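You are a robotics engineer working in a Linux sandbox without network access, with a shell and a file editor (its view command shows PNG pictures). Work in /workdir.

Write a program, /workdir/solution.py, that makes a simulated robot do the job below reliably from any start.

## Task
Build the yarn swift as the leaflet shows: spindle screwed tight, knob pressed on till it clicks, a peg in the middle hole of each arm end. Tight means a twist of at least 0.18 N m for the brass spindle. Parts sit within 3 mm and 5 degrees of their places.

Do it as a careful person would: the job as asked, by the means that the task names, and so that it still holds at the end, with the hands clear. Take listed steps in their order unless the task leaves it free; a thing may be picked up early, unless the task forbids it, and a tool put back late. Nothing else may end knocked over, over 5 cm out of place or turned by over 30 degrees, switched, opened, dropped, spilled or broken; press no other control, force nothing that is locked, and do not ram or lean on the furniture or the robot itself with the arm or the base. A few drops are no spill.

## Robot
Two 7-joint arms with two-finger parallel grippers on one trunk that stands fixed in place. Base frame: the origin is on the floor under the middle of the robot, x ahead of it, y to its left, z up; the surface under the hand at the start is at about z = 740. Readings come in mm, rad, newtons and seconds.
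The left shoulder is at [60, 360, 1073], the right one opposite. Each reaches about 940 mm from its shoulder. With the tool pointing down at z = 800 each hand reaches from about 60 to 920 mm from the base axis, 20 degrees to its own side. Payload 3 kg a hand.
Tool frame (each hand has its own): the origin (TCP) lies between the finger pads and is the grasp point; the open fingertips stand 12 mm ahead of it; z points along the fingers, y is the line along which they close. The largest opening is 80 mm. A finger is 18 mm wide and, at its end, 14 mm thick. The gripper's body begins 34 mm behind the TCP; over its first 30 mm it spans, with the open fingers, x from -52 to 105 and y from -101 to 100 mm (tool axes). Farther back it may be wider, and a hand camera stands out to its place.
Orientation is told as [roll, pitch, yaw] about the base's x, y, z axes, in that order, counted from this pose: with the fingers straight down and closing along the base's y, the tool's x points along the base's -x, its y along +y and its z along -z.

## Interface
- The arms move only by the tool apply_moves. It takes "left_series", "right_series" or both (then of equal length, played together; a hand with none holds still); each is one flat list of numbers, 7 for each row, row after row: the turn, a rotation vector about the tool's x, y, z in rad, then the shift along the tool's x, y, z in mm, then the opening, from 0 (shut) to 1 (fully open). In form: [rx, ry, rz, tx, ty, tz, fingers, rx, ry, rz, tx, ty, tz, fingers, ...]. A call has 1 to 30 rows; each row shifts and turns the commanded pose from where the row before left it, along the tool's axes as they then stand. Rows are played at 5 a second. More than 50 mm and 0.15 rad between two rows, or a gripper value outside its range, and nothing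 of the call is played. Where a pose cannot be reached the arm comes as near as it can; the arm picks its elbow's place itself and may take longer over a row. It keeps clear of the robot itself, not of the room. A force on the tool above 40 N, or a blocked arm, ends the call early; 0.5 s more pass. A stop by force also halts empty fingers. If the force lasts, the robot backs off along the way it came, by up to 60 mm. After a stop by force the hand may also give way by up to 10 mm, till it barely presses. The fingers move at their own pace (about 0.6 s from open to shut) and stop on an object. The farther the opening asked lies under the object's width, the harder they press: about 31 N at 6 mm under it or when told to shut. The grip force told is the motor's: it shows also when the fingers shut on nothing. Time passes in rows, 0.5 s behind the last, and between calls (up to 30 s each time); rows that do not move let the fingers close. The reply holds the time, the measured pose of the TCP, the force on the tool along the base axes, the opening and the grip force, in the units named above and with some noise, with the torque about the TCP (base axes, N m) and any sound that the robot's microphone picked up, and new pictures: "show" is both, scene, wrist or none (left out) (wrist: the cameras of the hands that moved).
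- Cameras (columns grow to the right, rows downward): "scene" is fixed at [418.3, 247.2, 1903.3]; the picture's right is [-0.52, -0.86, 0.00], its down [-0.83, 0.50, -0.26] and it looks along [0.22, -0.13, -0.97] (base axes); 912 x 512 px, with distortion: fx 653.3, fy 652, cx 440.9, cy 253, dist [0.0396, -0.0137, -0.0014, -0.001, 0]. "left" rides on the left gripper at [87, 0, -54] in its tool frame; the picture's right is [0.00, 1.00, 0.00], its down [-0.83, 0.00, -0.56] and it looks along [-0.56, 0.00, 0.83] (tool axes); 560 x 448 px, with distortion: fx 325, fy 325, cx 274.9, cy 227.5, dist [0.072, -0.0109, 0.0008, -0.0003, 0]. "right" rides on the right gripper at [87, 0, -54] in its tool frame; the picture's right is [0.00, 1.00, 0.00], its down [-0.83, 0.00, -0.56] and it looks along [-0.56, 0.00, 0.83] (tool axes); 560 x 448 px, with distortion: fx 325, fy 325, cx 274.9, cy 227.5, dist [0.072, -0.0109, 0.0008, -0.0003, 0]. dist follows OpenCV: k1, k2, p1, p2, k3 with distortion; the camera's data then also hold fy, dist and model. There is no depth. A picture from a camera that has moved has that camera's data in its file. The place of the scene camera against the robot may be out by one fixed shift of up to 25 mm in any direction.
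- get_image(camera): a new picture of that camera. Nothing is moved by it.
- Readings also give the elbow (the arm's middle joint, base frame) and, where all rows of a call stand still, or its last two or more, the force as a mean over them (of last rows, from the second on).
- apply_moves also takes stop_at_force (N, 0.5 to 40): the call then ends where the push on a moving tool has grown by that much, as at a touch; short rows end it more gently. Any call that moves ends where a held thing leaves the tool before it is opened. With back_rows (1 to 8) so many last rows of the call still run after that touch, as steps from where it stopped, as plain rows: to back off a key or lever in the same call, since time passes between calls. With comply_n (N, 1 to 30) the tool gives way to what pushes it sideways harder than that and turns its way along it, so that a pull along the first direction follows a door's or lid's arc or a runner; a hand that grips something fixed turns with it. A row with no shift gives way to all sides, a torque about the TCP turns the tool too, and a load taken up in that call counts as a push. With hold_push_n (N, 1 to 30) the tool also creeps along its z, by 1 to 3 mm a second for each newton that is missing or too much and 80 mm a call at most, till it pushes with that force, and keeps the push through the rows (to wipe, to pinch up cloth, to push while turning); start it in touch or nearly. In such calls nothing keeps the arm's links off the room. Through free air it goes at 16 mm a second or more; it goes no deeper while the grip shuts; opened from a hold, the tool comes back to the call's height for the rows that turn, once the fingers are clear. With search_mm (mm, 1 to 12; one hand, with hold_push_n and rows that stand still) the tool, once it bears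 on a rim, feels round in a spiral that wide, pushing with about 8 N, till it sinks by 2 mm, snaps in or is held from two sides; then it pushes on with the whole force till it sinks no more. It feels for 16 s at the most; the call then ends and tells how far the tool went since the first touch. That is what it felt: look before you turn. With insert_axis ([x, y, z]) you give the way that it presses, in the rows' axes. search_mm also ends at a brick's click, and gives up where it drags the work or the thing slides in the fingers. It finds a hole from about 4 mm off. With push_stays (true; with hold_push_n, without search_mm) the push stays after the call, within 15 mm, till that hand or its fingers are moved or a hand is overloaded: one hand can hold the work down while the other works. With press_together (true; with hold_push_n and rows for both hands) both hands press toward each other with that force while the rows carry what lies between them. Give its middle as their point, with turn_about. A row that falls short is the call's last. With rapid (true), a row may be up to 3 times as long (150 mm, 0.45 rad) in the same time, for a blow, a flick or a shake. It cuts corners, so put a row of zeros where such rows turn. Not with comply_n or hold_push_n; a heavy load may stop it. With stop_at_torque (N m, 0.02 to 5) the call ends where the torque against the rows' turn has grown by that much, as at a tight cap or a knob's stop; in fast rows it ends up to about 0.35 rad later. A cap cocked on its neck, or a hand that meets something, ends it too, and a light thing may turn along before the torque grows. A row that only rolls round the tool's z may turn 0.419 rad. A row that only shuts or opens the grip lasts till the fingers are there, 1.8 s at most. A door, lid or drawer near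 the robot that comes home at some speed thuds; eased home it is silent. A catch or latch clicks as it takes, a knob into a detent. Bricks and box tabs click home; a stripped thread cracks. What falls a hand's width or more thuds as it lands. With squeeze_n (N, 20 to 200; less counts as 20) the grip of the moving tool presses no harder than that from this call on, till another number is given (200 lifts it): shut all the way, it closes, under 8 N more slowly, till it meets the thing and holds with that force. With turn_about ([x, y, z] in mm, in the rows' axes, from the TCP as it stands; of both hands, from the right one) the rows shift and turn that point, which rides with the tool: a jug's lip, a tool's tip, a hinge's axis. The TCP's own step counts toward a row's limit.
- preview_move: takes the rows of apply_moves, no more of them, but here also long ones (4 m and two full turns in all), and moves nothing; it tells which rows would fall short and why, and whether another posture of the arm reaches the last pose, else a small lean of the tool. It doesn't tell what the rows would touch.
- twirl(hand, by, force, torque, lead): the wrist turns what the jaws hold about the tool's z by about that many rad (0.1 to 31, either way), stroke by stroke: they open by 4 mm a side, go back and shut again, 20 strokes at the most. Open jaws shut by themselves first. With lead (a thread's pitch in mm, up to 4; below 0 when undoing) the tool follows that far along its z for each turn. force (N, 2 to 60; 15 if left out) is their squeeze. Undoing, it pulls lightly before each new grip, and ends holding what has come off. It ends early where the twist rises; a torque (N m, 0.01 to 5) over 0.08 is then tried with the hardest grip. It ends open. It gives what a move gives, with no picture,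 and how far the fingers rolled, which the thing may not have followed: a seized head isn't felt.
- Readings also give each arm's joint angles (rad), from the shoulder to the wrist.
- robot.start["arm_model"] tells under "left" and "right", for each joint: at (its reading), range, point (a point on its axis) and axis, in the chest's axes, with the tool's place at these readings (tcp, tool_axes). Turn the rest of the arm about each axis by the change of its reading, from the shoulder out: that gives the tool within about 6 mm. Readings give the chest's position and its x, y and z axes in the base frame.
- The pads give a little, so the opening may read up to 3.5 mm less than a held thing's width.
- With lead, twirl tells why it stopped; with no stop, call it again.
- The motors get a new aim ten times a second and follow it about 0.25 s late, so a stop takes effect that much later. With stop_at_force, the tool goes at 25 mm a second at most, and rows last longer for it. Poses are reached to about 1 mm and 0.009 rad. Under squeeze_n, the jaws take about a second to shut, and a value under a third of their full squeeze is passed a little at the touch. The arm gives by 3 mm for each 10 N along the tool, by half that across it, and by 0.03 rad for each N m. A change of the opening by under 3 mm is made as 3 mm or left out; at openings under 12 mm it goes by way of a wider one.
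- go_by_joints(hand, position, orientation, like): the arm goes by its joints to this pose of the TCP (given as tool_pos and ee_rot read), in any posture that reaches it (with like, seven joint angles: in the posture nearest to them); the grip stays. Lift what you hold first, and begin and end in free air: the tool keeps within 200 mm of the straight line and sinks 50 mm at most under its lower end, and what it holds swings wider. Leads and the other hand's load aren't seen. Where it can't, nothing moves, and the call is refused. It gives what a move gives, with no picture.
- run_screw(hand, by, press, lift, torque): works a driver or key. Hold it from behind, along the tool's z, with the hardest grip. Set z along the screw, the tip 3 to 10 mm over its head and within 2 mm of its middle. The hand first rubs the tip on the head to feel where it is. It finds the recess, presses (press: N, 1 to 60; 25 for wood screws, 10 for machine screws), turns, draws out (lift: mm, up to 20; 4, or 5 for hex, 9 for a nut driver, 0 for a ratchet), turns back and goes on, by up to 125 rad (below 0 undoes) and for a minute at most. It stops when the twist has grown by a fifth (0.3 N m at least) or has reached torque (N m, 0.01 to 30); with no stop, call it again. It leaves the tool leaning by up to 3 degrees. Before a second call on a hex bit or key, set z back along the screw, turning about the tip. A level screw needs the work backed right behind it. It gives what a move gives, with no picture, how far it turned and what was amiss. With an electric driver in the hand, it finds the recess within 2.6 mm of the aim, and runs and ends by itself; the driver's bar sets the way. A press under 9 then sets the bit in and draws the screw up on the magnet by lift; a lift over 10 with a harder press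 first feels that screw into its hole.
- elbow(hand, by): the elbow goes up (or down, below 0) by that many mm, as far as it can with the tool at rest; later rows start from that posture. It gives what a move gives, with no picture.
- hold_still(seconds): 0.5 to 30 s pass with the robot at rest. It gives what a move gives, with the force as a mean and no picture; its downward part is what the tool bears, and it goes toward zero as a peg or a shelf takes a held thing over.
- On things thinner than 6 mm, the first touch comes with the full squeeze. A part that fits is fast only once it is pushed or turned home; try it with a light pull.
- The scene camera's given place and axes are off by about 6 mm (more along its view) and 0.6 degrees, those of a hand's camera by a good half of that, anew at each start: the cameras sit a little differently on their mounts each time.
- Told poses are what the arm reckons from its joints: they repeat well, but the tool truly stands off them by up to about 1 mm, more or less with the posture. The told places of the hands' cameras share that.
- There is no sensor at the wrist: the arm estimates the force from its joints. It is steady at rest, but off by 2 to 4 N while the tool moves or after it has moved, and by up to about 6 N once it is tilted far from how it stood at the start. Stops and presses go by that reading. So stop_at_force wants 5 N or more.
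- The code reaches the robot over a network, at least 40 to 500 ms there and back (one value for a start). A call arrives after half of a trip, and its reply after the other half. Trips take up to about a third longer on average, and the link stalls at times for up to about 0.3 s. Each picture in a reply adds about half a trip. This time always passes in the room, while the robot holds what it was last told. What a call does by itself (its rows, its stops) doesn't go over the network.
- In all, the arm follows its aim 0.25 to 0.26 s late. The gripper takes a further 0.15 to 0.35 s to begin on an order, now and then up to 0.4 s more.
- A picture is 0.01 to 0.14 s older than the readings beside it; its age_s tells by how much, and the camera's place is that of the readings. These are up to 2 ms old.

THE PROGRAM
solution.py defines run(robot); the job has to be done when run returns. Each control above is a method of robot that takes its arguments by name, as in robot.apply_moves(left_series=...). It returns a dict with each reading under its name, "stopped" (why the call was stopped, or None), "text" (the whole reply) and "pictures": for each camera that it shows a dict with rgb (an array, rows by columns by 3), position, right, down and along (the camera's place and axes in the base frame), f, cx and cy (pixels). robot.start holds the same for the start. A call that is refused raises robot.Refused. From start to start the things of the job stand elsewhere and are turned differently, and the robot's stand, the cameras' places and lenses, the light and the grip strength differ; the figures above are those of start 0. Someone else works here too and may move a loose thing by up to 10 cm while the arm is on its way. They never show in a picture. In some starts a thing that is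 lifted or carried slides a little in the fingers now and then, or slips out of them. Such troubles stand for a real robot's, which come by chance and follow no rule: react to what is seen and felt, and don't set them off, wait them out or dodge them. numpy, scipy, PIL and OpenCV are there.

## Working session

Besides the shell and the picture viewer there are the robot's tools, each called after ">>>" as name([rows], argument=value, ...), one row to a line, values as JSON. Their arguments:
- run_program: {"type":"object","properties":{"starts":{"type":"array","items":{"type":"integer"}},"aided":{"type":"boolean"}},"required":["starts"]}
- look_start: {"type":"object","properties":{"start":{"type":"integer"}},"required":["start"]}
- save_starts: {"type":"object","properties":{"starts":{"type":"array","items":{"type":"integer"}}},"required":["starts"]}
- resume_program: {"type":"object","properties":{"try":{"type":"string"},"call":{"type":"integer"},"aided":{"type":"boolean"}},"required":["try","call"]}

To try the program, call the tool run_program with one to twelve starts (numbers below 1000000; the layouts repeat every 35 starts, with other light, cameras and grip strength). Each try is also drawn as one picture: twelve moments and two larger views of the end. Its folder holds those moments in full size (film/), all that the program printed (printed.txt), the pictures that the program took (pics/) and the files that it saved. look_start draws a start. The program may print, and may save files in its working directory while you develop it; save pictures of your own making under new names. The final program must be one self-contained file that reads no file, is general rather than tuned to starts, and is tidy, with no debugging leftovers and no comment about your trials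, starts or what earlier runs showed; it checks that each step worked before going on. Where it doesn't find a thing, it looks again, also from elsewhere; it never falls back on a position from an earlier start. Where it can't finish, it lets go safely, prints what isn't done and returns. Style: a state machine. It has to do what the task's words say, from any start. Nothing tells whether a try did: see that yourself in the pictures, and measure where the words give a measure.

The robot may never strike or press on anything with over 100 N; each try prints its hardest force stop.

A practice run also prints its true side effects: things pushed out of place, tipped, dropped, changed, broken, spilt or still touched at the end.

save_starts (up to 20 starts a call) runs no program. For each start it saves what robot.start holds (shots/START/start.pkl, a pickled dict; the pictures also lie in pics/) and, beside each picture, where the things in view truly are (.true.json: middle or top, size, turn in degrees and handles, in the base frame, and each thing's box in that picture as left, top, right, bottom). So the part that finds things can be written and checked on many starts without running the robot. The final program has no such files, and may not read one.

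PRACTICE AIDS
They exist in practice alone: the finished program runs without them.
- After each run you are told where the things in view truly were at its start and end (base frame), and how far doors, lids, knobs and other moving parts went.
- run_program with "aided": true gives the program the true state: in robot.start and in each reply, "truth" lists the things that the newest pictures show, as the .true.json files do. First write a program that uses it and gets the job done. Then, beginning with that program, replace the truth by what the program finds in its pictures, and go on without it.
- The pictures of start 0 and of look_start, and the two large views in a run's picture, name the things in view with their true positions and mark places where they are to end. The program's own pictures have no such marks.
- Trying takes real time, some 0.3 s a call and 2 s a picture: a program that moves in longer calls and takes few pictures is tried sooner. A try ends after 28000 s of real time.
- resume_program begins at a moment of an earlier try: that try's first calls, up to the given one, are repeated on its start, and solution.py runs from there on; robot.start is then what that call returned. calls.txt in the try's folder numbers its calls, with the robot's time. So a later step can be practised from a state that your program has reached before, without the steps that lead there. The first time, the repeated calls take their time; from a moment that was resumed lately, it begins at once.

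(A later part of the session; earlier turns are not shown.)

>>> run_program(starts=[236,237,238,239,240,241,242,243,244,245,246,247])

```text
start 236: the program ran to its end; ended at 914 s after 473 calls; force stops 0; side effects: none; picture: runs/041_start236/film.png
truly, at the start (base frame, mm): 
truly, at the end (base frame, mm): lower foot middle [562.0, 150.0, 750.0], turned -151.0 degrees; upper foot middle [562.0, 150.0, 750.0], turned -61.0 degrees; swift arm middle [563.0, 150.0, 801.0], turned 29.0 degrees; swift arm middle [562.0, 150.0, 801.0], turned -61.0 degrees; yarn peg middle [658.0, 203.0, 844.0], turned -76.0 degrees; yarn peg middle [615.0, 54.0, 844.0], turned -76.0 degrees; yarn peg middle [509.0, 246.0, 844.0], turned -61.0 degrees; yarn peg middle [467.0, 96.0, 844.0], turned -91.0 degrees; brass spindle middle [562.0, 150.0, 783.0], turned 165.0 degrees; top knob middle [562.0, 150.0, 828.0], turned 83.0 degrees; peg block middle [577.0, -99.0, 752.0], turned -97.0 degrees
place: the upper foot slipped out of the fingers
pick: the upper foot is not where it was
drag: the upper foot is not where it was
pick: the spindle slipped out of the fingers
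place: the lower arm slipped out of the fingers
place: the upper arm slipped out of the fingers
The yarn swift is built.

start 237: the program ran to its end; ended at 773 s after 368 calls; force stops 0; side effects: none; picture: runs/041_start237/film.png
truly, at the start (base frame, mm): 
truly, at the end (base frame, mm): lower foot middle [641.0, 3.0, 750.0], turned 31.0 degrees; upper foot middle [641.0, 2.0, 750.0], turned -59.0 degrees; swift arm middle [642.0, 2.0, 801.0], turned 33.0 degrees; swift arm middle [642.0, 3.0, 801.0], turned -57.0 degrees; yarn peg middle [734.0, 62.0, 844.0], turned -43.0 degrees; yarn peg middle [702.0, -90.0, 844.0], turned -81.0 degrees; yarn peg middle [582.0, 94.0, 844.0], turned -27.0 degrees; yarn peg middle [549.0, -57.0, 844.0], turned -57.0 degrees; brass spindle middle [641.0, 3.0, 783.0], turned 94.0 degrees; top knob middle [641.0, 3.0, 828.0], turned -90.0 degrees; peg block middle [716.0, -283.0, 752.0], turned -86.0 degrees
place: the lower arm slipped out of the fingers
place: the lower arm slipped out of the fingers
pick: the upper arm is not where it was
The yarn swift is built.

start 238: the program ran to its end; ended at 657 s after 310 calls; force stops 0; side effects: none; picture: runs/041_start238/film.png
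truly, at the start (base frame, mm): 
truly, at the end (base frame, mm): lower foot middle [623.0, -33.0, 750.0], turned 16.0 degrees; upper foot middle [622.0, -33.0, 750.0], turned -74.0 degrees; swift arm middle [622.0, -33.0, 801.0], turned 13.0 degrees; swift arm middle [623.0, -33.0, 801.0], turned -77.0 degrees; yarn peg middle [729.0, -9.0, 844.0], turned -48.0 degrees; yarn peg middle [647.0, -140.0, 844.0], turned -88.0 degrees; yarn peg middle [598.0, 74.0, 844.0], turned -33.0 degrees; yarn peg middle [515.0, -58.0, 844.0], turned -62.0 degrees; brass spindle middle [623.0, -33.0, 783.0], turned -102.0 degrees; top knob middle [623.0, -33.0, 828.0], turned 52.0 degrees; peg block middle [720.0, -323.0, 752.0], turned -90.0 degrees
The yarn swift is built.

start 239: the program ran to its end; ended at 527 s after 312 calls; force stops 0; side effects: none; picture: runs/041_start239/film.png
truly, at the start (base frame, mm): 
truly, at the end (base frame, mm): lower foot middle [634.0, 43.0, 750.0], turned -161.0 degrees; upper foot middle [633.0, 43.0, 750.0], turned -71.0 degrees; swift arm middle [634.0, 43.0, 801.0], turned 20.0 degrees; swift arm middle [633.0, 43.0, 801.0], turned -70.0 degrees; yarn peg middle [737.0, 80.0, 844.0], turned -70.0 degrees; yarn peg middle [671.0, -60.0, 844.0], turned -84.0 degrees; brass spindle middle [634.0, 43.0, 783.0], turned 139.0 degrees; top knob middle [634.0, 43.0, 828.0], turned 105.0 degrees; peg block middle [654.0, -235.0, 752.0], turned -87.0 degrees
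The yarn swift is built.

start 240: the program ran to its end; ended at 1035 s after 506 calls; force stops 0; side effects: none; picture: runs/041_start240/film.png
truly, at the start (base frame, mm): 
truly, at the end (base frame, mm): lower foot middle [516.0, 16.0, 750.0], turned -5.0 degrees; upper foot middle [516.0, 17.0, 750.0], turned -95.0 degrees; swift arm middle [516.0, 16.0, 801.0], turned -95.0 degrees; swift arm middle [516.0, 16.0, 801.0], turned -5.0 degrees; yarn peg middle [625.0, 7.0, 844.0], turned -35.0 degrees; yarn peg middle [525.0, 126.0, 844.0], turned -66.0 degrees; yarn peg middle [506.0, -94.0, 844.0], turned -50.0 degrees; yarn peg middle [406.0, 26.0, 844.0], turned 34.0 degrees; brass spindle middle [516.0, 16.0, 783.0], turned 44.0 degrees; top knob middle [516.0, 16.0, 828.0], turned 59.0 degrees
place: the spindle did not go in
place: the spindle did not go in
place: the upper foot is not where it was
search: the lower foot is not to be seen
screw: the feet have moved
place: the lower arm slipped out of the fingers
The yarn swift is built.

start 241: the program ran to its end; ended at 624 s after 328 calls; force stops 0; side effects: none; picture: runs/041_start241/film.png
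truly, at the start (base frame, mm): 
truly, at the end (base frame, mm): lower foot middle [536.0, 118.0, 750.0], turned -167.0 degrees; upper foot middle [535.0, 118.0, 750.0], turned -77.0 degrees; swift arm middle [535.0, 118.0, 801.0], turned 13.0 degrees; swift arm middle [535.0, 118.0, 801.0], turned -77.0 degrees; yarn peg middle [642.0, 142.0, 844.0], turned -33.0 degrees; yarn peg middle [560.0, 11.0, 844.0], turned -62.0 degrees; yarn peg middle [511.0, 225.0, 844.0], turned -77.0 degrees; yarn peg middle [428.0, 93.0, 844.0], turned -33.0 degrees; brass spindle middle [536.0, 118.0, 783.0], turned -55.0 degrees; top knob middle [536.0, 118.0, 828.0], turned 113.0 degrees; peg block middle [648.0, -92.0, 752.0], turned -67.0 degrees
pick: the lower arm slipped out of the fingers
The yarn swift is built.

start 242: the program ran to its end; ended at 561 s after 315 calls; force stops 1, the hardest at 40 N; side effects: none; picture: runs/041_start242/film.png
truly, at the start (base frame, mm): 
truly, at the end (base frame, mm): lower foot middle [534.0, 76.0, 750.0], turned 14.0 degrees; swift arm middle [534.0, 76.0, 801.0], turned 14.0 degrees; swift arm middle [533.0, 76.0, 801.0], turned -76.0 degrees; yarn peg middle [641.0, 102.0, 844.0], turned -31.0 degrees; yarn peg middle [560.0, -31.0, 844.0], turned -91.0 degrees; yarn peg middle [506.0, 182.0, 844.0], turned -121.0 degrees; yarn peg middle [427.0, 48.0, 844.0], turned -76.0 degrees; brass spindle middle [534.0, 76.0, 783.0], turned -130.0 degrees; peg block middle [745.0, -167.0, 752.0], turned -109.0 degrees
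The yarn swift is built.

start 243: the program ran to its end; ended at 558 s after 315 calls; force stops 0; side effects: none; picture: runs/041_start243/film.png
truly, at the start (base frame, mm): 
truly, at the end (base frame, mm): lower foot middle [623.0, 27.0, 750.0], turned -147.0 degrees; upper foot middle [622.0, 27.0, 750.0], turned -57.0 degrees; swift arm middle [622.0, 28.0, 801.0], turned 33.0 degrees; swift arm middle [622.0, 27.0, 801.0], turned -57.0 degrees; yarn peg middle [714.0, 88.0, 844.0], turned -43.0 degrees; yarn peg middle [683.0, -65.0, 844.0], turned -86.0 degrees; yarn peg middle [562.0, 119.0, 844.0], turned -27.0 degrees; yarn peg middle [530.0, -33.0, 844.0], turned -42.0 degrees; brass spindle middle [623.0, 27.0, 783.0], turned 45.0 degrees; top knob middle [623.0, 27.0, 828.0], turned 132.0 degrees; peg block middle [712.0, -275.0, 752.0], turned -75.0 degrees
The yarn swift is built.

start 244: the program ran to its end; ended at 598 s after 331 calls; force stops 0; side effects: none; picture: runs/041_start244/film.png
truly, at the start (base frame, mm): 
truly, at the end (base frame, mm): lower foot middle [518.0, 90.0, 750.0], turned -168.0 degrees; upper foot middle [517.0, 91.0, 750.0], turned -78.0 degrees; swift arm middle [518.0, 91.0, 801.0], turned 12.0 degrees; swift arm middle [518.0, 90.0, 801.0], turned -78.0 degrees; yarn peg middle [626.0, 113.0, 844.0], turned -78.0 degrees; yarn peg middle [540.0, -17.0, 844.0], turned -78.0 degrees; yarn peg middle [496.0, 198.0, 844.0], turned -109.0 degrees; yarn peg middle [410.0, 68.0, 844.0], turned -63.0 degrees; brass spindle middle [518.0, 90.0, 783.0], turned -153.0 degrees; top knob middle [518.0, 90.0, 828.0], turned 11.0 degrees; peg block middle [696.0,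 -148.0, 752.0], turned -105.0 degrees
pick: the fingers met something on their way to the lower arm
The yarn swift is built.

start 245: the program ran to its end; ended at 741 s after 393 calls; force stops 1, the hardest at 40 N; side effects: none; picture: runs/041_start245/film.png
truly, at the start (base frame, mm): 
truly, at the end (base frame, mm): lower foot middle [518.0, -269.0, 750.0], turned 17.0 degrees; upper foot middle [518.0, -270.0, 750.0], turned 107.0 degrees; swift arm middle [517.0, -269.0, 801.0], turned -161.0 degrees; swift arm middle [518.0, -269.0, 801.0], turned 109.0 degrees; yarn peg middle [621.0, -232.0, 844.0], turned -55.0 degrees; yarn peg middle [553.0, -373.0, 844.0], turned -101.0 degrees; yarn peg middle [482.0, -165.0, 844.0], turned -117.0 degrees; yarn peg middle [413.0, -305.0, 844.0], turned -94.0 degrees; brass spindle middle [518.0, -269.0, 783.0], turned -58.0 degrees; top knob middle [518.0, -269.0, 828.0], turned 61.0 degrees
screw: the right hand was stopped in its turn
pick: the fingers missed the lower arm
The yarn swift is built.

start 246: the program ran to its end; ended at 556 s after 311 calls; force stops 0; side effects: none; picture: runs/041_start246/film.png
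truly, at the start (base frame, mm): 
truly, at the end (base frame, mm): lower foot middle [637.0, 4.0, 750.0], turned -161.0 degrees; upper foot middle [637.0, 4.0, 750.0], turned -70.0 degrees; swift arm middle [637.0, 5.0, 801.0], turned 20.0 degrees; swift arm middle [637.0, 5.0, 801.0], turned -70.0 degrees; yarn peg middle [741.0, 41.0, 844.0], turned -38.0 degrees; yarn peg middle [674.0, -99.0, 844.0], turned -100.0 degrees; yarn peg middle [600.0, 108.0, 844.0], turned -131.0 degrees; yarn peg middle [533.0, -32.0, 844.0], turned -65.0 degrees; brass spindle middle [637.0, 4.0, 783.0], turned 135.0 degrees; top knob middle [637.0, 4.0, 828.0], turned -78.0 degrees; peg block middle [690.0, -354.0, 752.0], turned -116.0 degrees
The yarn swift is built.

start 247: the program ran to its end; ended at 554 s after 310 calls; force stops 0; side effects: none; picture: runs/041_start247/film.png
truly, at the start (base frame, mm): 
truly, at the end (base frame, mm): lower foot middle [652.0, 42.0, 750.0], turned 149.0 degrees; upper foot middle [652.0, 42.0, 750.0], turned 59.0 degrees; swift arm middle [652.0, 42.0, 801.0], turned -31.0 degrees; swift arm middle [653.0, 42.0, 801.0], turned -121.0 degrees; yarn peg middle [747.0, -14.0, 844.0], turned -46.0 degrees; yarn peg middle [710.0, 136.0, 844.0], turned -106.0 degrees; yarn peg middle [596.0, -52.0, 844.0], turned -46.0 degrees; yarn peg middle [558.0, 98.0, 844.0], turned -61.0 degrees; brass spindle middle [652.0, 42.0, 783.0], turned -68.0 degrees; top knob middle [652.0, 42.0, 828.0], turned 110.0 degrees; peg block middle [684.0, -199.0, 752.0], turned -91.0 degrees
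The yarn swift is built.
```

```bash
cd /workdir/dev && ./sum 041; cd ../runs; for r in 041_*; do echo "$r $(grep TWIST $r/log.txt | tail -2 | cut -c1-150 | tr '\n' ' ') $(grep -A1 -c on_screw $r/log.txt) $(grep 'track upper foot' $r/log.txt | tail -2 | head -1| sed 's/.*d \[/[/')"; done
```

```text
236: 473  1 upper foot slipped out of the fingers; 2 upper foot is not where it was; 1 spindle slipped out of the fingers; 1 lower arm slipped out of the fingers; 1 upper arm slipped out of the fingers; 
237: 368  2 lower arm slipped out of the fingers; 1 upper arm is not where it was; 
238: 310  
239: 312  
240: 506  2 spindle did not go in; 1 upper foot is not where it was; 1 lower foot is not to be seen; 1 feet have moved; 1 lower arm slipped out of the fingers; 
241: 328  1 lower arm slipped out of the fingers; 
242: 315  
243: 315  
244: 331  1 fingers met something on their way to the lower arm; 
245: 393  1 right hand was stopped in its turn; 1 fingers missed the lower arm; 
246: 311  
247: 310  
041_start236    TWIST -2.2 [-0.03  0.26  0.09  0.16  0.23  0.08  0.06  0.12  0.15  0.03] False    TWIST -3.7 [0.21 0.14 0.09 0.36 0.28 0.45 0.59] False  1 [1.3  0.29 0.  ] [  0.     0.   -15.67]
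041_start237    TWIST -2.4 [ 0.06  0.    0.08  0.01  0.01  0.04 -0.12 -0.08] False    TWIST -3.8 [-0.13  0.01  0.08  0.23  0.4   0.51] False  1 [-0.13  0.1   0.  ] [0.   0.   0.01]
041_start238    TWIST -2.4 [-0.06 -0.04  0.11 -0.04 -0.03 -0.13 -0.09  0.05] False    TWIST -4.1 [-0.03  0.05  0.08  0.13  0.15  0.2   0.14  0.35  0.27] False  1 [-0.26  1.07  0.  ] [ 0.    0.   -0.17]
041_start239    TWIST -2.3 [0.07 0.09 0.16 0.08 0.07 0.25 0.15 0.17 0.06] False    TWIST -3.9 [0.14 0.14 0.14 0.27 0.27 0.3  0.51 0.43] False  1 [-0.64 -0.26  0.  ] [ 0.  0. -0.]
041_start240    TWIST -4.5 [0.04 0.13 0.07 0.25 0.09 0.07 0.45 0.54] False    TWIST -4.6 [0.33] False  1 [ 0.29 -0.28  0.  ] [0.   0.   0.03]
041_start241    TWIST -2.4 [-0.14 -0.09 -0.05 -0.09 -0.09 -0.02 -0.16 -0.18] False    TWIST -4.0 [-0.17 -0.13 -0.02  0.04  0.33  0.56] False  1 [-0.88  0.27  0.  ] [ 0.    0.   -0.36]
041_start242    TWIST -2.4 [0.16 0.12 0.19 0.18 0.16 0.01 0.23 0.18 0.12 0.07] False    TWIST -4.0 [0.08 0.24 0.16 0.23 0.46 0.54] False  1 [-0.99 -0.13  0.  ] [ 0.    0.   -0.07]
041_start243    TWIST -2.2 [-0.06  0.12  0.   -0.02  0.07 -0.04  0.18  0.04] False    TWIST -3.7 [0.15 0.11 0.12 0.08 0.37 0.39 0.51] False  1 [-1.2  -0.11  0.  ] [ 0.    0.   -0.08]
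041_start244    TWIST -2.3 [0.18 0.06 0.01 0.02 0.11 0.05 0.11 0.17 0.05] False    TWIST -4.2 [0.09 0.11 0.06 0.1  0.18 0.41 0.57] False  1 [-0.06  0.01  0.  ] [0.  0.  0.2]
041_start245    TWIST -3.6 [0.25 0.12 0.14 0.35 0.63 0.35] False    TWIST -4.1 [0.35 0.44 0.4 ] False  3 [-0.1  -0.18  0.  ] [0.   0.   0.04]
041_start246    TWIST -2.4 [-0.15 -0.11 -0.12 -0.05 -0.09 -0.06 -0.13 -0.04] False    TWIST -4.2 [-0.09 -0.01  0.   -0.11  0.25  0.27  0.27  0.44] False  1 [-1.1   0.55  0.  ] [ 0.    0.   -0.08]
041_start247    TWIST -2.3 [ 0.08 -0.07  0.12  0.1   0.22  0.15  0.18  0.   -0.06] False    TWIST -4.2 [0.1  0.01 0.08 0.03 0.22 0.87 0.73] False  1 [-0.24  0.35  0.  ] [ 0.    0.   -0.12]
```

```bash
cd /workdir/runs; cat ../dev/ctx; grep -v '   err' 041_start240/log.txt | awk '/== on_pick spindle/{f=1} f' | grep -v 'TWIST' | cut -c1-190 | head -150
```

```text
#!/bin/bash
# ctx run pattern nth before after width
python3 - "$@" <<'PY'
import sys,re
r,pat=sys.argv[1:3]; a=[int(x) for x in sys.argv[3:]]+[None]*4
nth,b,af,w=a[0] or 1,a[1] if a[1] is not None else 10,a[2] or 0,a[3] or 200
L=[l.rstrip() for l in open(f'/workdir/runs/{r}/log.txt') if not l.startswith('   err') and ' pic ' not in l]
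i=[k for k,l in enumerate(L) if pat in l][nth-1]
for l in L[max(i-b,0):i+af+1]:
    l=re.sub(r' M \[[^\]]*\]','',l); l=re.sub(r'; the commanded pose.*|\(the readings are from after the stop\)|hand out of reach, approached as far as the arm can| \((left|right) hand\)|, .insert_axis.: \[[^\]]*\]','',l)
    l=l.replace("'stop_at_force': ",'sf').replace("'hold_push_n': ",'hp'); print(re.sub(' +',' ',l)[:w])
PY
== on_pick spindle
   plan spindle r(3,49|w8 l15 g10 c1) > r(3,49|w8 l75 g10 c3)
#66 mv15 l  t133 [452.2 432.8 955.2] F [2.1 0.8 0.6] M [-0.11  0.12  0.09] w 79.9 q [ 0.28 -0.29 -0.48]  
#67 mv14 r  t137 [ 843.7 -336.6  827.9] F [-1.3 -0.2  0.3] M [-0.14 -0.25  0.07] w 79.9 q [-0.23  0.97  0.33]  
#68 pic 22 right
   track spindle True 0.75/111 sup 0.74 vague 0.12 d [0.21 0.13 0.  ] [-0.15 -0.   -0.  ]
#69 mv4 r  t138 [ 844.1 -335.6  828.9] F [-1.2  0.   0.2] M [-0.07 -0.17  0.16] w 27.7 q [-0.23  0.97  0.33]  
#70 mv15 r {'stop_at_force': 10} t142 [ 844.4 -335.9  758.5] F [-1.7  1.5 -1.1] M [-0.35 -0.13  0.03] w 27.7 q [-0.19  1.11  0.29]  
#71 mv1 r  t143 [ 844.3 -335.8  758.5] F [-1.7  1.4 -0.9] M [-0.4  -0.17  0.  ] w 7.2 q [-0.2   1.11  0.29]  
#72 mv6 r {'stop_at_force': 25} t145 [ 844.4 -335.5  783.8] F [-1.1 -0.2 -0.7] M [ 0.03 -0.01 -0.01] w 7.2 q [-0.2   1.06  0.3 ]  
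#73 mv2 r  t146 [ 843.6 -336.   818.3] F [-1.5  0.7 -0.5] M [-0.27 -0.02  0.09] w 7.2 q [-0.22  0.98  0.31]  
#74 pic 23 right
   load spindle 0.32 d(tool) [0.06 0.51 0.2 ] [0.   0.02 0.02]
== on_place spindle
   plan spindle r(3,49|w8 l15 g10 c1) > r(3,49|w8 l75 g10 c3)
#75 mv30 r  t153 [596.6 -59.1 917.6] F [-0.7  1.8 -1.5] M [-0.33 -0.12  0.02] w 7.2 q [0.52 0.47 0.24]  
#76 mv12 r  t156 [523.1  23.7 837.6] F [-0.9  2.3 -1.3] M [-0.3   0.1  -0.03] w 7.2 q [0.81 0.82 0.24]  
#77 pic 24 right
   load spindle 0.41 d(tool) [-0.   -0.33 -0.  ] [ 0. -0. -0.]
   track upper foot True 0.69/82 sup 0.57 vague 0.14 d [0.01 0.06 0.  ] [0.   0.   0.05]
#78 mv3 r  t158 [574.5  31.8 838. ] F [-1.2  1.5 -2.2] M [-0.43 -0.02  0.13] w 7.2 q [0.78 0.89 0.21]  
#79 mv2 r {'stop_at_force': 12} t159 [573.5  31.5 827.9] F [-1.5  3.5  0.2] M [-0.19  0.06  0.03] w 7.2 q [0.79 0.91 0.2 ]  
#80 pic 25 right
   load spindle 0.44 d(tool) [-0.04 -0.12  0.02] [0.   0.02 0.  ]
#81 mv2 r  t160 [573.6  31.4 828.2] F [-1.6  3.4  0.2] M [-0.19  0.05  0.04] w 7.2 q [0.79 0.91 0.2 ]  
#82 mv2 r  t161 [573.   32.  828.8] F [-1.1  3.3 -0.6] M [-0.31  0.05  0.1 ] w 7.2 q [0.79 0.91 0.2 ]  
#83 mv2 r  t162 [573.2  32.1 828.4] F [-1.2  3.4 -0.5] M [-0.29  0.05  0.11] w 7.2 q [0.79 0.91 0.2 ]  
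#84 mv10 r {'stop_at_force': 8} t164 [573.2  32.4 824.2] F [-0.8  1.6 -0.9] M [-0.38 -0.11  0.12] w 7.2 q [0.79 0.92 0.2 ] stopped in row 6 (right hand): FORCE; the commanded pose now lies o
#85 mv2 r  t164 [573.5  31.  825.2] F [-0.8  0.9 -1.5] M [-0.25 -0.02  0.18] w 7.2 q [0.79 0.92 0.2 ]  
#86 mv8 r {'stop_at_force': 9} t166 [573.3  31.  824.1] F [-0.5  1.7 -0.4] M [-0.31 -0.14  0.05] w 7.2 q [0.79 0.92 0.2 ] stopped in row 5 (right hand): FORCE; the commanded pose now lies on
#87 mv2 r  t167 [574.2  32.6 825.8] F [-0.9  1.7 -2.8] M [-0.37 -0.22  0.1 ] w 7.2 q [0.79 0.92 0.2 ]  
#88 mv8 r {'stop_at_force': 9} t168 [574.8  32.7 824.2] F [-0.5  2.8 -0.5] M [-0.24 -0.06  0.12] w 7.2 q [0.79 0.92 0.2 ] stopped in row 4 (right hand): FORCE; the commanded pose now lies on
#89 mv2 r  t169 [573.8  32.3 825.9] F [-0.4  2.1 -0.8] M [-0.18 -0.01  0.12] w 7.2 q [0.79 0.92 0.2 ]  
#90 mv8 r {'stop_at_force': 9} t171 [573.8  33.1 824.1] F [ 0.   1.  -0.4] M [-0.26 -0.02  0.14] w 7.2 q [0.8  0.92 0.19] stopped in row 5 (right hand): FORCE; the commanded pose now lies on
#91 mv2 r  t172 [571.6  31.  825.9] F [-0.1  3.2 -0.3] M [-0.23 -0.15 -0.02] w 7.2 q [0.8  0.91 0.2 ]  
#92 mv8 r {'stop_at_force': 9} t173 [571.7  31.3 824.3] F [-1.8  1.7  1.2] M [-0.33 -0.15  0.1 ] w 7.2 q [0.8  0.91 0.19] stopped in row 4 (right hand): FORCE; the commanded pose now lies on
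#93 mv2 r  t174 [573.1  30.  826.1] F [ 0.3  2.3 -1.5] M [-0.29 -0.1   0.12] w 7.2 q [0.79 0.91 0.2 ]  
#94 mv8 r {'stop_at_force': 9} t176 [573.5  30.4 824.3] F [-1.1  1.6  0.7] M [-0.37 -0.09  0.  ] w 7.2 q [0.79 0.91 0.19] stopped in row 4 (right hand): FORCE; the commanded pose now lies on
#95 mv2 r  t177 [574.1  30.8 826.3] F [-0.5  2.9 -0.9] M [-0.34 -0.07 -0.09] w 7.2 q [0.8  0.92 0.19]  
#96 mv9 r {'stop_at_force': 9} t178 [574.4  30.9 823.2] F [-1.3  2.7 -0.6] M [-0.24 -0.06  0.05] w 7.2 q [0.8  0.92 0.19] stopped in row 5 (right hand): FORCE; the commanded pose now lies on
   LOWER spindle in 13 [-1.3 -0.   8.9]
#97 mv3 r {'stop_at_force': 15} t179 [574.3  30.6 833.8] F [-1.6  0.7 -1.9] M [-0.29  0.01  0.18] w 7.2 q [0.8  0.9  0.19]  
!! the spindle did not go in
== on_recover spindle
#98 mv7 r {'stop_at_force': 20} t181 [574.2  30.8 863. ] F [-0.3  1.3 -1.9] M [-0.23 -0.22  0.08] w 7.2 q [0.79 0.83 0.19]  
== on_search spindle
#99 pic 26 right
   load spindle 0.51 d(tool) [-0.01 -0.26  0.  ] [ 0. -0.  0.]
#100 mv9 r  t184 [506.7 -45.  957.8] F [-1.2  0.7 -1.7] M [-0.36 -0.04  0.08] w 7.2 q [0.33 0.12 0.38]  
#101 pic 27 right
   load spindle 0.35 d(tool) [ 0.02 -0.11 -0.07] [-0.   -0.01 -0.  ]
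#102 mv7 r  t187 [650.9  99.6 958.4] F [-1.2  1.6 -0.3] M [-0.21  0.01  0.16] w 7.2 q [0.61 0.88 0.3 ]  
#103 pic 28 right
   load spindle 0.25 d(tool) [0. 0. 0.] [ 0.  0. -0.]
   track block True 0.97/179 sup 0.98 vague 0.35 d [-0.28  1.31  0.  ] [0.   0.   0.07]
   track upper foot True 0.93/326 sup 0.91 vague 0.08 d [0.38 0.81 0.  ] [ 0.    0.   -0.09]
   track lower arm True 0.95/105 sup 0.97 vague 0.26 d [0.75 1.46 0.  ] [0.  0.  0.1]
== on_place spindle
   plan spindle r(3,49|w8 l15 g10 c1) ~ r(3,49|w8 l15 g10 c1)
#104 mv30 r  t194 [ 603.6 -262.2  860. ] F [-1.2  0.8 -1.4] M [-0.22  0.02  0.09] w 7.2 q [0.08 0.32 0.08]  
#105 mv17 r  t198 [ 579.6 -443.5  790. ] F [-0.9  0.  -1.7] M [-0.15  0.05  0.01] w 7.2 q [-0.33  0.46  0.13]  
#106 pic 29 right
   load spindle 0.31 d(tool) [-0.03  0.17 -0.1 ] [ 0.   -0.02  0.01]
#107 mv18 r {'stop_at_force': 8} t203 [ 580.5 -443.5  755.1] F [-0.9  0.8 -0.1] M [-0.23 -0.13 -0.05] w 7.2 q [-0.29  0.57  0.09]  
   LOWER spindle in 1 [-3.5  0.3 -1.2]
#108 mv1 r  t204 [ 579.6 -444.   754.4] F [-1.7  0.6  1.2] M [-0.29  0.1   0.03] w 27.4 q [-0.29  0.57  0.09]  
#109 mv7 r {'stop_at_force': 15} t206 [ 580.7 -442.7  785.1] F [-0.8  1.6  0. ] M [-0.23 -0.13  0.15] w 27.4 q [-0.32  0.48  0.12]  
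#110 mv3 r  t207 [ 579.9 -443.7  824.8] F [-0.2  0.6  0.5] M [-0.19 -0.14  0.05] w 79.9 q [-0.37  0.36  0.18]  
#111 pic 30 right
   track spindle True 0.73/111 sup 0.72 vague 0.11 d [ 0.28 -0.12  0.  ] [-0.23 -0.   -0.  ]
== on_choose spindle
== on_pick spindle
   plan spindle r(3,49|w8 l15 g10 c1) > r(3,49|w8 l75 g10 c3)
#112 mv2 r  t208 [ 579.9 -443.6  828.9] F [-0.5  1.5  0.2] M [-0.15 -0.03  0.02] w 79.9 q [-0.38  0.35  0.18]  
#113 pic 31 right
   track spindle True 0.72/111 sup 0.73 vague 0.11 d [-0.32 -0.25  0.  ] [0.03 0.   0.  ]
#114 mv4 r  t210 [ 578.7 -444.5  829.1] F [0.3 1.5 0.2] M [-0.25  0.08  0.06] w 27.4 q [-0.39  0.35  0.2 ]  
#115 mv15 r {'stop_at_force': 10} t214 [ 578.7 -444.4  758. ] F [-0.8  2.1 -0.6] M [-0.38 -0.06 -0.04] w 27.4 q [-0.29  0.56  0.09]  
#116 mv1 r  t215 [ 579.2 -444.5  759.1] F [-0.3  1.6 -0.2] M [-0.22 -0.08  0.04] w 7.6 q [-0.29  0.56  0.09]  
#117 mv6 r {'stop_at_force': 25} t217 [ 579.3 -444.3  783.4] F [-0.6  0.  -2. ] M [-0.1   0.07 -0.08] w 7.6 q [-0.3   0.48  0.11]  
#118 mv2 r  t218 [ 578.6 -443.9  818.7] F [-1.   0.6 -2. ] M [-0.16  0.03  0.1 ] w 7.6 q [-0.37  0.38  0.17]  
#119 pic 32 right
   load spindle 0.67 d(tool) [0.07 0.06 0.22] [ 0.01 -0.02  0.02]
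== on_place spindle
   plan spindle r(3,49|w8 l15 g10 c1) > r(3,49|w8 l75 g10 c3)
#120 mv30 r  t226 [ 558.6 -265.7  898.2] F [-0.6  2.3 -2.1] M [-0.49 -0.15  0.03] w 7.6 q [0.04 0.13 0.16]  
#121 mv30 r  t233 [535.2 -67.1 896.7] F [-1.   2.1 -1. ] M [-0.21 -0.06  0.2 ] w 7.6 q [0.43 0.45 0.43]  
#122 mv17 r  t237 [524.9  25.9 835.4] F [-2.1  2.  -0.7] M [-0.29  0.02  0.16] w 7.6 q [0.7  0.85 0.36]  
#123 pic 33 right
   load spindle 0.57 d(tool) [-0.03 -0.37 -0.02] [-0.   -0.01 -0.02]
   track upper foot True 0.72/83 sup 0.62 vague 0.14 d [-0.19 -0.48  0.  ] [0.   0.   0.12]
#124 mv3 r  t238 [573.   32.3 836.1] F [-1.   2.1 -1.4] M [-0.2  -0.03  0.03] w 7.6 q [0.67 0.91 0.35]  
#125 mv2 r {'stop_at_force': 12} t239 [573.5  32.2 828.5] F [-0.3  3.  -2.6] M [-0.38 -0.2   0.03] w 7.6 q [0.68 0.93 0.34]  
#126 pic 34 right
   load spindle 0.51 d(tool) [-0.02 -0.19 -0.02] [-0.01 -0.02 -0.03]
#127 mv2 r  t240 [573.2  32.8 827.7] F [-0.4  2.6 -3.3] M [-0.49 -0.18  0.06] w 7.6 q [0.68 0.94 0.34]  
#128 mv9 r {'stop_at_force': 8} t243 [573.9  32.8 818.7] F [ 0.3  1.8 -0.6] M [-0.3  -0.14 -0.06] w 7.6 q [0.68 0.96 0.34] stopped in row 8 (right hand): FORCE; the commanded pose now lies o
#129 mv2 r  t244 [572.2  32.2 819.8] F [-0.2  2.9 -4.9] M [-0.42 -0.13 -0.01] w 7.6 q [0.68 0.95 0.34]  
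#130 mv5 r {'stop_at_force': 9} t245 [573.   32.  818.7] F [-1.3  2.7 -1. ] M [-0.32 -0.21 -0.12] w 7.6 q [0.68 0.95 0.34] stopped in row 4 (right hand): FORCE; the commanded pose now lies o
#131 mv2 r  t246 [573.7  33.4 819.9] F [-0.4  2.9 -3.4] M [-0.28 -0.12  0.02] w 7.6 q [0.69 0.96 0.33]  
#132 mv5 r {'stop_at_force': 9} t247 [574.8  32.9 818.6] F [-0.1  1.9 -1. ] M [-0.14 -0.12  0.14] w 7.6 q [0.69 0.96 0.33] stopped in row 4 (right hand): FORCE; the commanded pose now lies o
#133 mv2 r  t248 [572.2  34.1 819.9] F [ 0.7  2.3 -2.8] M [-0.4   0.03 -0.03] w 7.6 q [0.69 0.95 0.34]  
#134 mv5 r {'stop_at_force': 9} t250 [572.6  34.1 818.6] F [-0.8  2.1  0.4] M [-0.14 -0.03  0.15] w 7.6 q [0.69 0.96 0.33] stopped in row 4 (right hand): FORCE; the commanded pose now lies o
#135 mv2 r  t251 [571.1  32.  819.7] F [-1.4  1.3 -3.7] M [-0.26 -0.08  0.1 ] w 7.6 q [0.69 0.94 0.33]  
#136 mv5 r {'stop_at_force': 9} t252 [571.5  32.5 818.7] F [-1.1  0.7 -0.7] M [-0.14 -0.2   0.11] w 7.6 q [0.69 0.95 0.33] stopped in row 5 (right hand): FORCE; the commanded pose now lies o
#137 mv2 r  t253 [572.1  31.3 820. ] F [-1.1  0.7 -3.1] M [-0.16  0.01  0.28] w 7.6 q [0.69 0.94 0.33]  
#138 mv5 r {'stop_at_force': 9} t255 [572.8  31.3 818.8] F [-1.4  1.2 -0.4] M [-0.23 -0.15  0.13] w 7.6 q [0.69 0.95 0.33] stopped in row 5 (right hand): FORCE; the commanded pose now lies o
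#139 mv2 r  t256 [573.7  31.5 820. ] F [-0.8  3.1 -3.6] M [-0.43  0.08  0.01] w 7.6 q [0.69 0.94 0.33]  
#140 mv5 r {'stop_at_force': 9} t257 [574.2  31.5 818.8] F [-0.9  2.1 -0.7] M [-0.29 -0.12  0.04] w 7.6 q [0.69 0.95 0.32] stopped in row 5 (right hand): FORCE; the commanded pose now lies o
   LOWER spindle in 13 [-1.3 -0.1  4.5]
#141 mv3 r {'stop_at_force': 15} t258 [574.3  30.9 828.4] F [-0.7  1.  -4.3] M [-0.22 -0.15  0.1 ] w 7.6 q [0.69 0.92 0.33]  
!! the spindle did not go in
== on_recover spindle
#142 mv7 r {'stop_at_force': 20} t260 [573.5  30.9 857.8] F [-0.2  1.8 -4. ] M [-0.28 -0.08  0.01] w 7.6 q [0.68 0.86 0.34]  
== on_search spindle
#143 pic 35 right
   load spindle 0.55 d(tool) [-0.05 -0.06 -0.02] [-0.01 -0.02 -0.03]
#144 mv9 r  t263 [506.7 -44.8 958.1] F [-0.6  1.2 -1.3] M [-0.18 -0.08 -0.16] w 7.6 q [0.14 0.13 0.57]  
#145 pic 36 right
   load spindle 0.45 d(tool) [ 0.03  0.11 -0.11] [-0.   -0.01 -0.01]
#146 mv30 r  t270 [653.2  47.1 957.7] F [-2.2 -0.6 -1.4] M [ 0.21 -0.19 -0.23] w 7.6 q [0.23 0.66 0.37]  
#147 mv5 r  t272 [672.6  59.8 957.2] F [ 0.3 -3.4 -1.6] M [ 0.38  0.21 -0.2 ] w 7.6 q [0.26 0.77 0.34]  
#148 pic 37 right
   load spindle 0.48 d(tool) [ 0.03  0.31 -0.13] [-0.01 -0.04 -0.04]
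   track block True 0.97/180 sup 0.98 vague 0.35 d [-0.02  0.2   0.  ] [ 0.    0.   -0.09]
   track upper foot False 0.04/322 sup 0.03 vague 0.08 d [0. 0. 0.] [ 0.  0. -0.]
   track upper foot False 0.41/292 sup 0.38 vague 0.09 d [0. 0. 0.] [0. 0. 0.]
   track upper foot False 0.02/48 sup 0.04 vague 7.58 d [0. 0. 0.] [0. 0. 0.]
   track upper foot False 0.17/322 sup 0.01 vague 0.08 d [0. 0. 0.] [ 0.  0. -0.]
#149 mv19 r  t278 [ 498.3   95.  1018.5] F [-1.3  0.3 -2. ] M [-0.11  0.2   0.03] w 7.6 q [0.5  0.74 0.53]  
#150 pic 38 right
   load spindle 0.42 d(tool) [ 0.01 -0.2  -0.02] [ 0.  0. -0.]
#151 mv19 r  t283 [651.5 -69.  944.3] F [-2.   0.3 -0.8] M [-0.14 -0.24  0.07] w 7.6 q [-0.29  0.67  0.88]  
#152 pic 39 right
   load spindle 0.48 d(tool) [-0.01 -0.07 -0.06] [-0.   -0.01 -0.01]
   track block True 0.98/213 sup 0.99 vague 0.23 d [ 0.34 -0.24  0.  ] [0.   0.   0.02]
   track peg True 0.77/191 sup 0.68 vague 0.13 d [ 0.01 -0.01  0.02] [-0.   -0.01  0.01]
   track upper foot False 0.04/424 sup 0.04 vague 0.08 d [0. 0. 0.] [0. 0. 0.]
   track upper foot True 0.50/554 sup 0.45 vague 0.07 d [-0.49 -0.99  0.  ] [ 0.    0.   -0.14]
== on_place spindle
   plan spindle r(3,49|w8 l15 g10 c1) ~ r(3,49|w8 l15 g10 c1)
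#153 mv30 r  t291 [ 607.7 -399.   818. ] F [-0.5  0.9 -1. ] M [-0.3   0.07  0.05] w 7.6 q [-0.29  0.42  0.17]  
#154 mv4 r  t293 [ 604.7 -420.1  788.9] F [ 0.3  0.1 -1.6] M [-0.17 -0.06  0.08] w 7.6 q [-0.26  0.5   0.1 ]  
#155 pic 40 right
   load spindle 0.44 d(tool) [-0.07 -0.28 -0.24] [-0.   -0.01 -0.01]
#156 mv18 r {'stop_at_force': 8} t298 [ 603.7 -419.   757.7] F [-1.3 -0.2  1.1] M [-0.09  0.04  0.07] w 7.6 q [-0.22  0.59  0.06] stopped in row 18 (right hand): FORCE; the commanded pose no
   LOWER spindle in 1 [-0.6  0.6 -0.4]
#157 mv1 r  t298 [ 603.8 -418.9  757.8] F [-0.9  0.4  1.2] M [-0.26  0.01  0.01] w 27.4 q [-0.21  0.59  0.06]  
#158 mv6 r {'stop_at_force': 15} t300 [ 603.1 -420.   787.2] F [-0.1  0.6 -0.1] M [-0.08  0.12  0.04] w 27.4 q [-0.26  0.5   0.11]  
#159 mv3 r  t302 [ 603.7 -418.5  828.3] F [-1.1  0.1  0.1] M [-0.11 -0.22  0.04] w 79.9 q [-0.3   0.39  0.15]  
```

```bash
cd /workdir/runs; grep -v '   err' 041_start240/log.txt | awk '/^#160 /{f=1} /^#330 /{f=0} f' | grep -v '^#' | cut -c1-150 | uniq | head -130; cd ../dev; python - <<'E'
import cv2,numpy as np
d='/workdir/runs/041_start240/'
ims=[cv2.resize(cv2.imread(d+f+'.jpg'),None,fx=.6,fy=.6,interpolation=cv2.INTER_AREA) for f in ('l080','l126','o148','o152')]
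cv2.imwrite('/tmp/a.png',np.vstack([np.hstack(ims[:2]),np.hstack(ims[2:])]))
E
```

```text
   track spindle True 0.77/107 sup 0.79 vague 0.13 d [6.25 2.13 0.  ] [0.47 0.   0.  ]
== on_choose spindle
== on_pick spindle
   plan spindle r(3,49|w8 l15 g10 c1) > r(3,49|w8 l75 g10 c3)
   track spindle True 0.75/110 sup 0.74 vague 0.11 d [0.29 0.03 0.  ] [-0.46 -0.   -0.  ]
   load spindle 0.56 d(tool) [0.07 0.15 0.25] [-0.    0.03 -0.02]
== on_place spindle
   plan spindle r(3,49|w8 l15 g10 c1) > r(3,49|w8 l75 g10 c3)
   load spindle 0.51 d(tool) [-0.05 -0.47  0.01] [-0.    0.02 -0.01]
   track upper foot False 0.39/72 sup 0.14 vague 0.14 d [0. 0. 0.] [0. 0. 0.]
!! the upper foot is not where it was
== on_recover spindle
== on_search spindle
   load spindle 0.51 d(tool) [-0.04 -0.08  0.  ] [-0.    0.01 -0.  ]
   load spindle 0.38 d(tool) [0.   0.75 0.01] [ 0.   -0.    0.01]
   load spindle 0.5 d(tool) [ 0.02 -0.88 -0.06] [ 0.    0.01 -0.01]
   track block True 0.97/172 sup 0.98 vague 0.41 d [-0.61  0.24  0.  ] [ 0.    0.   -0.04]
   track upper foot False 0.37/334 sup 0.29 vague 0.08 d [0. 0. 0.] [0. 0. 0.]
   track upper foot False 0.35/335 sup 0.32 vague 0.08 d [0. 0. 0.] [ 0.  0. -0.]
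   track upper foot False 0.58/45 sup 0.32 vague 10.0 d [0. 0. 0.] [ 0.  0. -0.]
   track upper foot False 0.20/339 sup 0.02 vague 0.08 d [0. 0. 0.] [0. 0. 0.]
   track lower arm True 0.84/27 sup 0.91 vague 0.35 d [-1.24 -0.95  0.  ] [ 0.    0.   -0.08]
   load spindle 0.4 d(tool) [-0.02 -0.01  0.08] [0.   0.   0.02]
   load spindle 0.48 d(tool) [ 0.    0.38 -0.01] [-0.    0.01 -0.01]
   track block True 0.97/172 sup 0.98 vague 0.41 d [-0.07  0.05  0.  ] [ 0.    0.   -0.06]
   track upper foot False 0.41/406 sup 0.34 vague 0.08 d [0. 0. 0.] [ 0.  0. -0.]
   track upper foot False 0.32/588 sup 0.29 vague 0.07 d [0. 0. 0.] [0. 0. 0.]
   track upper foot False 0.58/45 sup 0.32 vague 10.0 d [0. 0. 0.] [ 0.  0. -0.]
   track upper foot False 0.22/595 sup 0.01 vague 0.07 d [0. 0. 0.] [ 0.  0. -0.]
   track lower arm True 0.93/81 sup 0.95 vague 0.31 d [ 0.25 -0.1   0.  ] [ 0.    0.   -0.14]
   load spindle 0.47 d(tool) [ 0.01 -0.32 -0.04] [0. 0. 0.]
   load spindle 0.37 d(tool) [ 0.01 -0.17 -0.02] [-0.    0.02 -0.01]
   track block True 0.97/229 sup 0.97 vague 0.26 d [ 0.49 -0.19  0.  ] [0.   0.   0.04]
   track peg True 0.90/176 sup 0.86 vague 0.14 d [ 0.04  0.01 -0.11] [ 0.03 -0.03 -0.02]
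   track peg True 0.85/206 sup 0.75 vague 0.14 d [-0.03  0.02 -0.06] [ 0.06  0.05 -0.02]
   track upper foot False 0.41/406 sup 0.34 vague 0.08 d [0. 0. 0.] [0. 0. 0.]
   track upper foot False 0.33/685 sup 0.28 vague 0.06 d [0. 0. 0.] [0. 0. 0.]
   track upper foot False 0.58/45 sup 0.32 vague 10.0 d [0. 0. 0.] [ 0.  0. -0.]
   track upper foot False 0.20/706 sup 0.01 vague 0.07 d [0. 0. 0.] [0. 0. 0.]
   track lower arm True 0.96/380 sup 0.96 vague 0.08 d [0.35 0.7  0.  ] [0.   0.   0.11]
   track upper arm True 0.96/220 sup 0.95 vague 0.11 d [-0.05  1.43  0.  ] [ 0.    0.   -0.07]
   load spindle 0.25 d(tool) [0. 0. 0.] [-0. -0. -0.]
   load spindle 0.35 d(tool) [-0.04 -0.2   0.19] [-0.   -0.03 -0.  ]
   track block True 0.96/369 sup 0.95 vague 0.11 d [ 0.38 -0.41  0.  ] [0.   0.   0.11]
   track peg True 0.83/324 sup 0.79 vague 0.06 d [ 0.04  0.19 -0.12] [ 0.03  0.03 -0.02]
   track peg True 0.83/106 sup 0.67 vague 0.16 d [ 0.11 -0.05 -0.04] [-0.09  0.05  0.05]
   track peg True 0.78/330 sup 0.75 vague 0.08 d [-0.19  0.26 -0.11] [ 0.06  0.15 -0.05]
   track peg True 0.89/170 sup 0.84 vague 0.18 d [ 0.02  0.04 -0.03] [-0.18  0.25  0.06]
   track upper foot False 0.41/406 sup 0.34 vague 0.08 d [0. 0. 0.] [ 0.  0. -0.]
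   track upper foot False 0.38/838 sup 0.36 vague 0.06 d [0. 0. 0.] [0. 0. 0.]
   track upper foot False 0.58/45 sup 0.32 vague 10.0 d [0. 0. 0.] [ 0.  0. -0.]
   track upper foot False 0.20/894 sup 0.01 vague 0.07 d [0. 0. 0.] [0. 0. 0.]
   track lower arm True 0.96/380 sup 0.96 vague 0.08 d [-0.  0.  0.] [0. 0. 0.]
   track upper arm True 0.96/220 sup 0.95 vague 0.11 d [0.   0.01 0.  ] [0. 0. 0.]
   load spindle 0.26 d(tool) [0. 0. 0.] [-0.  0. -0.]
   load spindle 0.38 d(tool) [-0.02 -0.43  0.08] [0.01 0.01 0.02]
   track block True 0.97/368 sup 0.97 vague 0.11 d [-0.06 -0.01  0.  ] [0. 0. 0.]
   track peg True 0.84/323 sup 0.8 vague 0.06 d [ 0.15  0.12 -0.07] [-0.01 -0.04 -0.05]
   track peg True 0.84/106 sup 0.67 vague 0.16 d [ 0.1  -0.05 -0.03] [-0.08  0.06  0.04]
   track peg True 0.78/330 sup 0.73 vague 0.08 d [-0.2   0.22 -0.09] [ 0.03  0.18 -0.05]
   track peg True 0.89/170 sup 0.84 vague 0.18 d [ 0.05  0.05 -0.02] [-0.13  0.25  0.06]
   track upper foot False 0.41/406 sup 0.34 vague 0.08 d [0. 0. 0.] [ 0.  0. -0.]
   track upper foot False 0.37/878 sup 0.35 vague 0.06 d [0. 0. 0.] [ 0.  0. -0.]
   track upper foot False 0.58/45 sup 0.32 vague 10.0 d [0. 0. 0.] [ 0.  0. -0.]
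   track upper foot False 0.20/927 sup 0.01 vague 0.07 d [0. 0. 0.] [0. 0. 0.]
   track lower arm True 0.87/883 sup 0.83 vague 0.05 d [-0.02 -0.03  0.  ] [ 0.    0.   -0.03]
   track upper arm True 0.86/728 sup 0.85 vague 0.07 d [-0.08 -0.21  0.  ] [ 0.    0.   -0.09]
   load spindle 0.26 d(tool) [0. 0. 0.] [-0. -0.  0.]
   load spindle 0.35 d(tool) [0.01 0.56 0.15] [-0.   -0.02  0.01]
   track block True 0.98/463 sup 0.98 vague 0.1 d [-1.06 -0.16  0.  ] [ 0.    0.   -0.08]
   track peg True 0.72/347 sup 0.68 vague 0.07 d [ 0.09 -0.13  0.01] [-0.15  0.14  0.  ]
   track peg True 0.73/212 sup 0.71 vague 0.12 d [-0.01  0.22 -0.04] [-0.03  0.08  0.02]
   track peg True 0.79/331 sup 0.74 vague 0.07 d [ 0.19  0.51 -0.12] [ 0.04 -0.08  0.06]
   track peg True 0.91/263 sup 0.83 vague 0.11 d [-0.93 -0.22 -0.04] [-0.43 -0.42 -0.06]
   track upper foot False 0.41/406 sup 0.34 vague 0.08 d [0. 0. 0.] [ 0.  0. -0.]
   track upper foot False 0.37/878 sup 0.35 vague 0.06 d [0. 0. 0.] [ 0.  0. -0.]
   track upper foot False 0.58/45 sup 0.32 vague 10.0 d [0. 0. 0.] [ 0.  0. -0.]
   track upper foot False 0.20/927 sup 0.01 vague 0.07 d [0. 0. 0.] [ 0.  0. -0.]
   track lower arm True 0.87/883 sup 0.83 vague 0.05 d [0. 0. 0.] [ 0.  0. -0.]
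   track upper arm True 0.86/728 sup 0.85 vague 0.07 d [ 0. -0.  0.] [0. 0. 0.]
   load spindle 0.39 d(tool) [-0.02 -0.24  0.06] [-0.   -0.   -0.02]
   load spindle 0.38 d(tool) [-0.   -0.18 -0.  ] [-0.  0. -0.]
   track block True 0.82/522 sup 0.7 vague 0.11 d [-0.07  0.1   0.  ] [0.   0.   0.04]
   track peg True 0.75/348 sup 0.72 vague 0.07 d [ 0.04 -0.21  0.02] [-0.27  0.2  -0.03]
   track peg True 0.77/251 sup 0.72 vague 0.15 d [0.07 0.09 0.02] [-0.16  0.03  0.04]
   track peg True 0.76/344 sup 0.72 vague 0.06 d [0.69 0.1  0.07] [-0.13 -0.12  0.09]
   track peg True 0.88/232 sup 0.81 vague 0.11 d [-1.   -0.29 -0.11] [-0.51 -0.24 -0.08]
   track upper foot False 0.41/406 sup 0.34 vague 0.08 d [0. 0. 0.] [ 0.  0. -0.]
   track upper foot False 0.37/878 sup 0.35 vague 0.06 d [0. 0. 0.] [0. 0. 0.]
   track upper foot False 0.58/45 sup 0.32 vague 10.0 d [0. 0. 0.] [ 0.  0. -0.]
   track upper foot False 0.20/927 sup 0.01 vague 0.07 d [0. 0. 0.] [ 0.  0. -0.]
   track lower arm True 0.87/883 sup 0.83 vague 0.05 d [ 0. -0.  0.] [0. 0. 0.]
   track upper arm True 0.86/728 sup 0.85 vague 0.07 d [0. 0. 0.] [ 0.  0. -0.]
   track knob True 0.93/94 sup 0.93 vague 0.54 d [0.62 1.52 0.  ] [ 0.  0. -0.]
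   load spindle 0.33 d(tool) [ 0.02  0.12 -0.02] [0.   0.03 0.01]
   load spindle 0.35 d(tool) [-0.01 -0.23  0.05] [0.   0.02 0.01]
   track block True 0.82/522 sup 0.7 vague 0.11 d [-0.06  0.12  0.  ] [ 0.  0. -0.]
   track peg True 0.75/348 sup 0.71 vague 0.07 d [ 0.02 -0.22  0.04] [-0.28  0.22 -0.04]
   track peg True 0.75/272 sup 0.65 vague 0.09 d [ 0.2  -0.16 -0.09] [ 0.09 -0.1   0.05]
   track peg True 0.76/344 sup 0.72 vague 0.07 d [0.65 0.38 0.04] [-0.19 -0.04  0.08]
   track peg True 0.87/233 sup 0.79 vague 0.11 d [-0.97 -0.24 -0.08] [-0.45 -0.25 -0.08]
   track upper foot False 0.41/406 sup 0.34 vague 0.08 d [0. 0. 0.] [0. 0. 0.]
   track upper foot False 0.37/878 sup 0.35 vague 0.06 d [0. 0. 0.] [0. 0. 0.]
   track upper foot False 0.58/45 sup 0.32 vague 10.0 d [0. 0. 0.] [0. 0. 0.]
   track upper foot False 0.20/927 sup 0.01 vague 0.07 d [0. 0. 0.] [0. 0. 0.]
   track lower arm True 0.87/883 sup 0.83 vague 0.05 d [-0. -0.  0.] [ 0.  0. -0.]
   track upper arm True 0.86/728 sup 0.85 vague 0.07 d [-0. -0.  0.] [0. 0. 0.]
   track knob True 0.93/157 sup 0.92 vague 0.22 d [-0.09 -0.12  0.  ] [0.   0.   0.01]
   track block True 0.82/522 sup 0.7 vague 0.11 d [-0.06  0.13  0.  ] [ 0.    0.   -0.02]
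   track peg True 0.74/347 sup 0.71 vague 0.07 d [ 0.   -0.22  0.04] [-0.27  0.23 -0.03]
   track peg True 0.75/272 sup 0.65 vague 0.09 d [ 0.13 -0.05 -0.08] [ 0.13 -0.08  0.04]
   track peg True 0.77/345 sup 0.73 vague 0.07 d [0.64 0.4  0.04] [-0.18 -0.05  0.09]
   track peg True 0.87/233 sup 0.79 vague 0.11 d [-0.98 -0.24 -0.07] [-0.43 -0.25 -0.08]
   track upper foot False 0.41/406 sup 0.34 vague 0.08 d [0. 0. 0.] [0. 0. 0.]
   track upper foot False 0.37/878 sup 0.35 vague 0.06 d [0. 0. 0.] [ 0.  0. -0.]
   track upper foot False 0.58/45 sup 0.32 vague 10.0 d [0. 0. 0.] [ 0.  0. -0.]
   track upper foot False 0.20/927 sup 0.01 vague 0.07 d [0. 0. 0.] [0. 0. 0.]
   track lower arm True 0.87/883 sup 0.83 vague 0.05 d [0. 0. 0.] [ 0.  0. -0.]
   track upper arm True 0.86/728 sup 0.85 vague 0.07 d [-0.  0.  0.] [ 0.  0. -0.]
   track knob True 0.93/157 sup 0.92 vague 0.22 d [-0.   -0.01  0.  ] [0.   0.   0.01]
   load spindle 0.31 d(tool) [-0.02 -0.05  0.09] [-0.   -0.02 -0.01]
   load spindle 0.38 d(tool) [ 0.   -0.01 -0.01] [-0.   -0.   -0.01]
   track block True 0.82/522 sup 0.7 vague 0.11 d [-0.06  0.13  0.  ] [ 0.    0.   -0.02]
   track peg True 0.75/347 sup 0.72 vague 0.07 d [-0.   -0.22  0.05] [-0.27  0.24 -0.03]
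   track peg True 0.68/318 sup 0.6 vague 0.1 d [ 0.41  0.02 -0.  ] [ 0.02 -0.12  0.  ]
   track peg True 0.78/345 sup 0.74 vague 0.07 d [0.38 0.37 0.01] [-0.17 -0.11  0.13]
   track peg True 0.80/337 sup 0.61 vague 0.18 d [-0.13 -0.17 -0.03] [-0.03 -0.33 -0.05]
   track upper foot False 0.41/406 sup 0.34 vague 0.08 d [0. 0. 0.] [ 0.  0. -0.]
   track upper foot False 0.37/878 sup 0.35 vague 0.06 d [0. 0. 0.] [0. 0. 0.]
   track upper foot False 0.20/927 sup 0.01 vague 0.07 d [0. 0. 0.] [ 0.  0. -0.]
```

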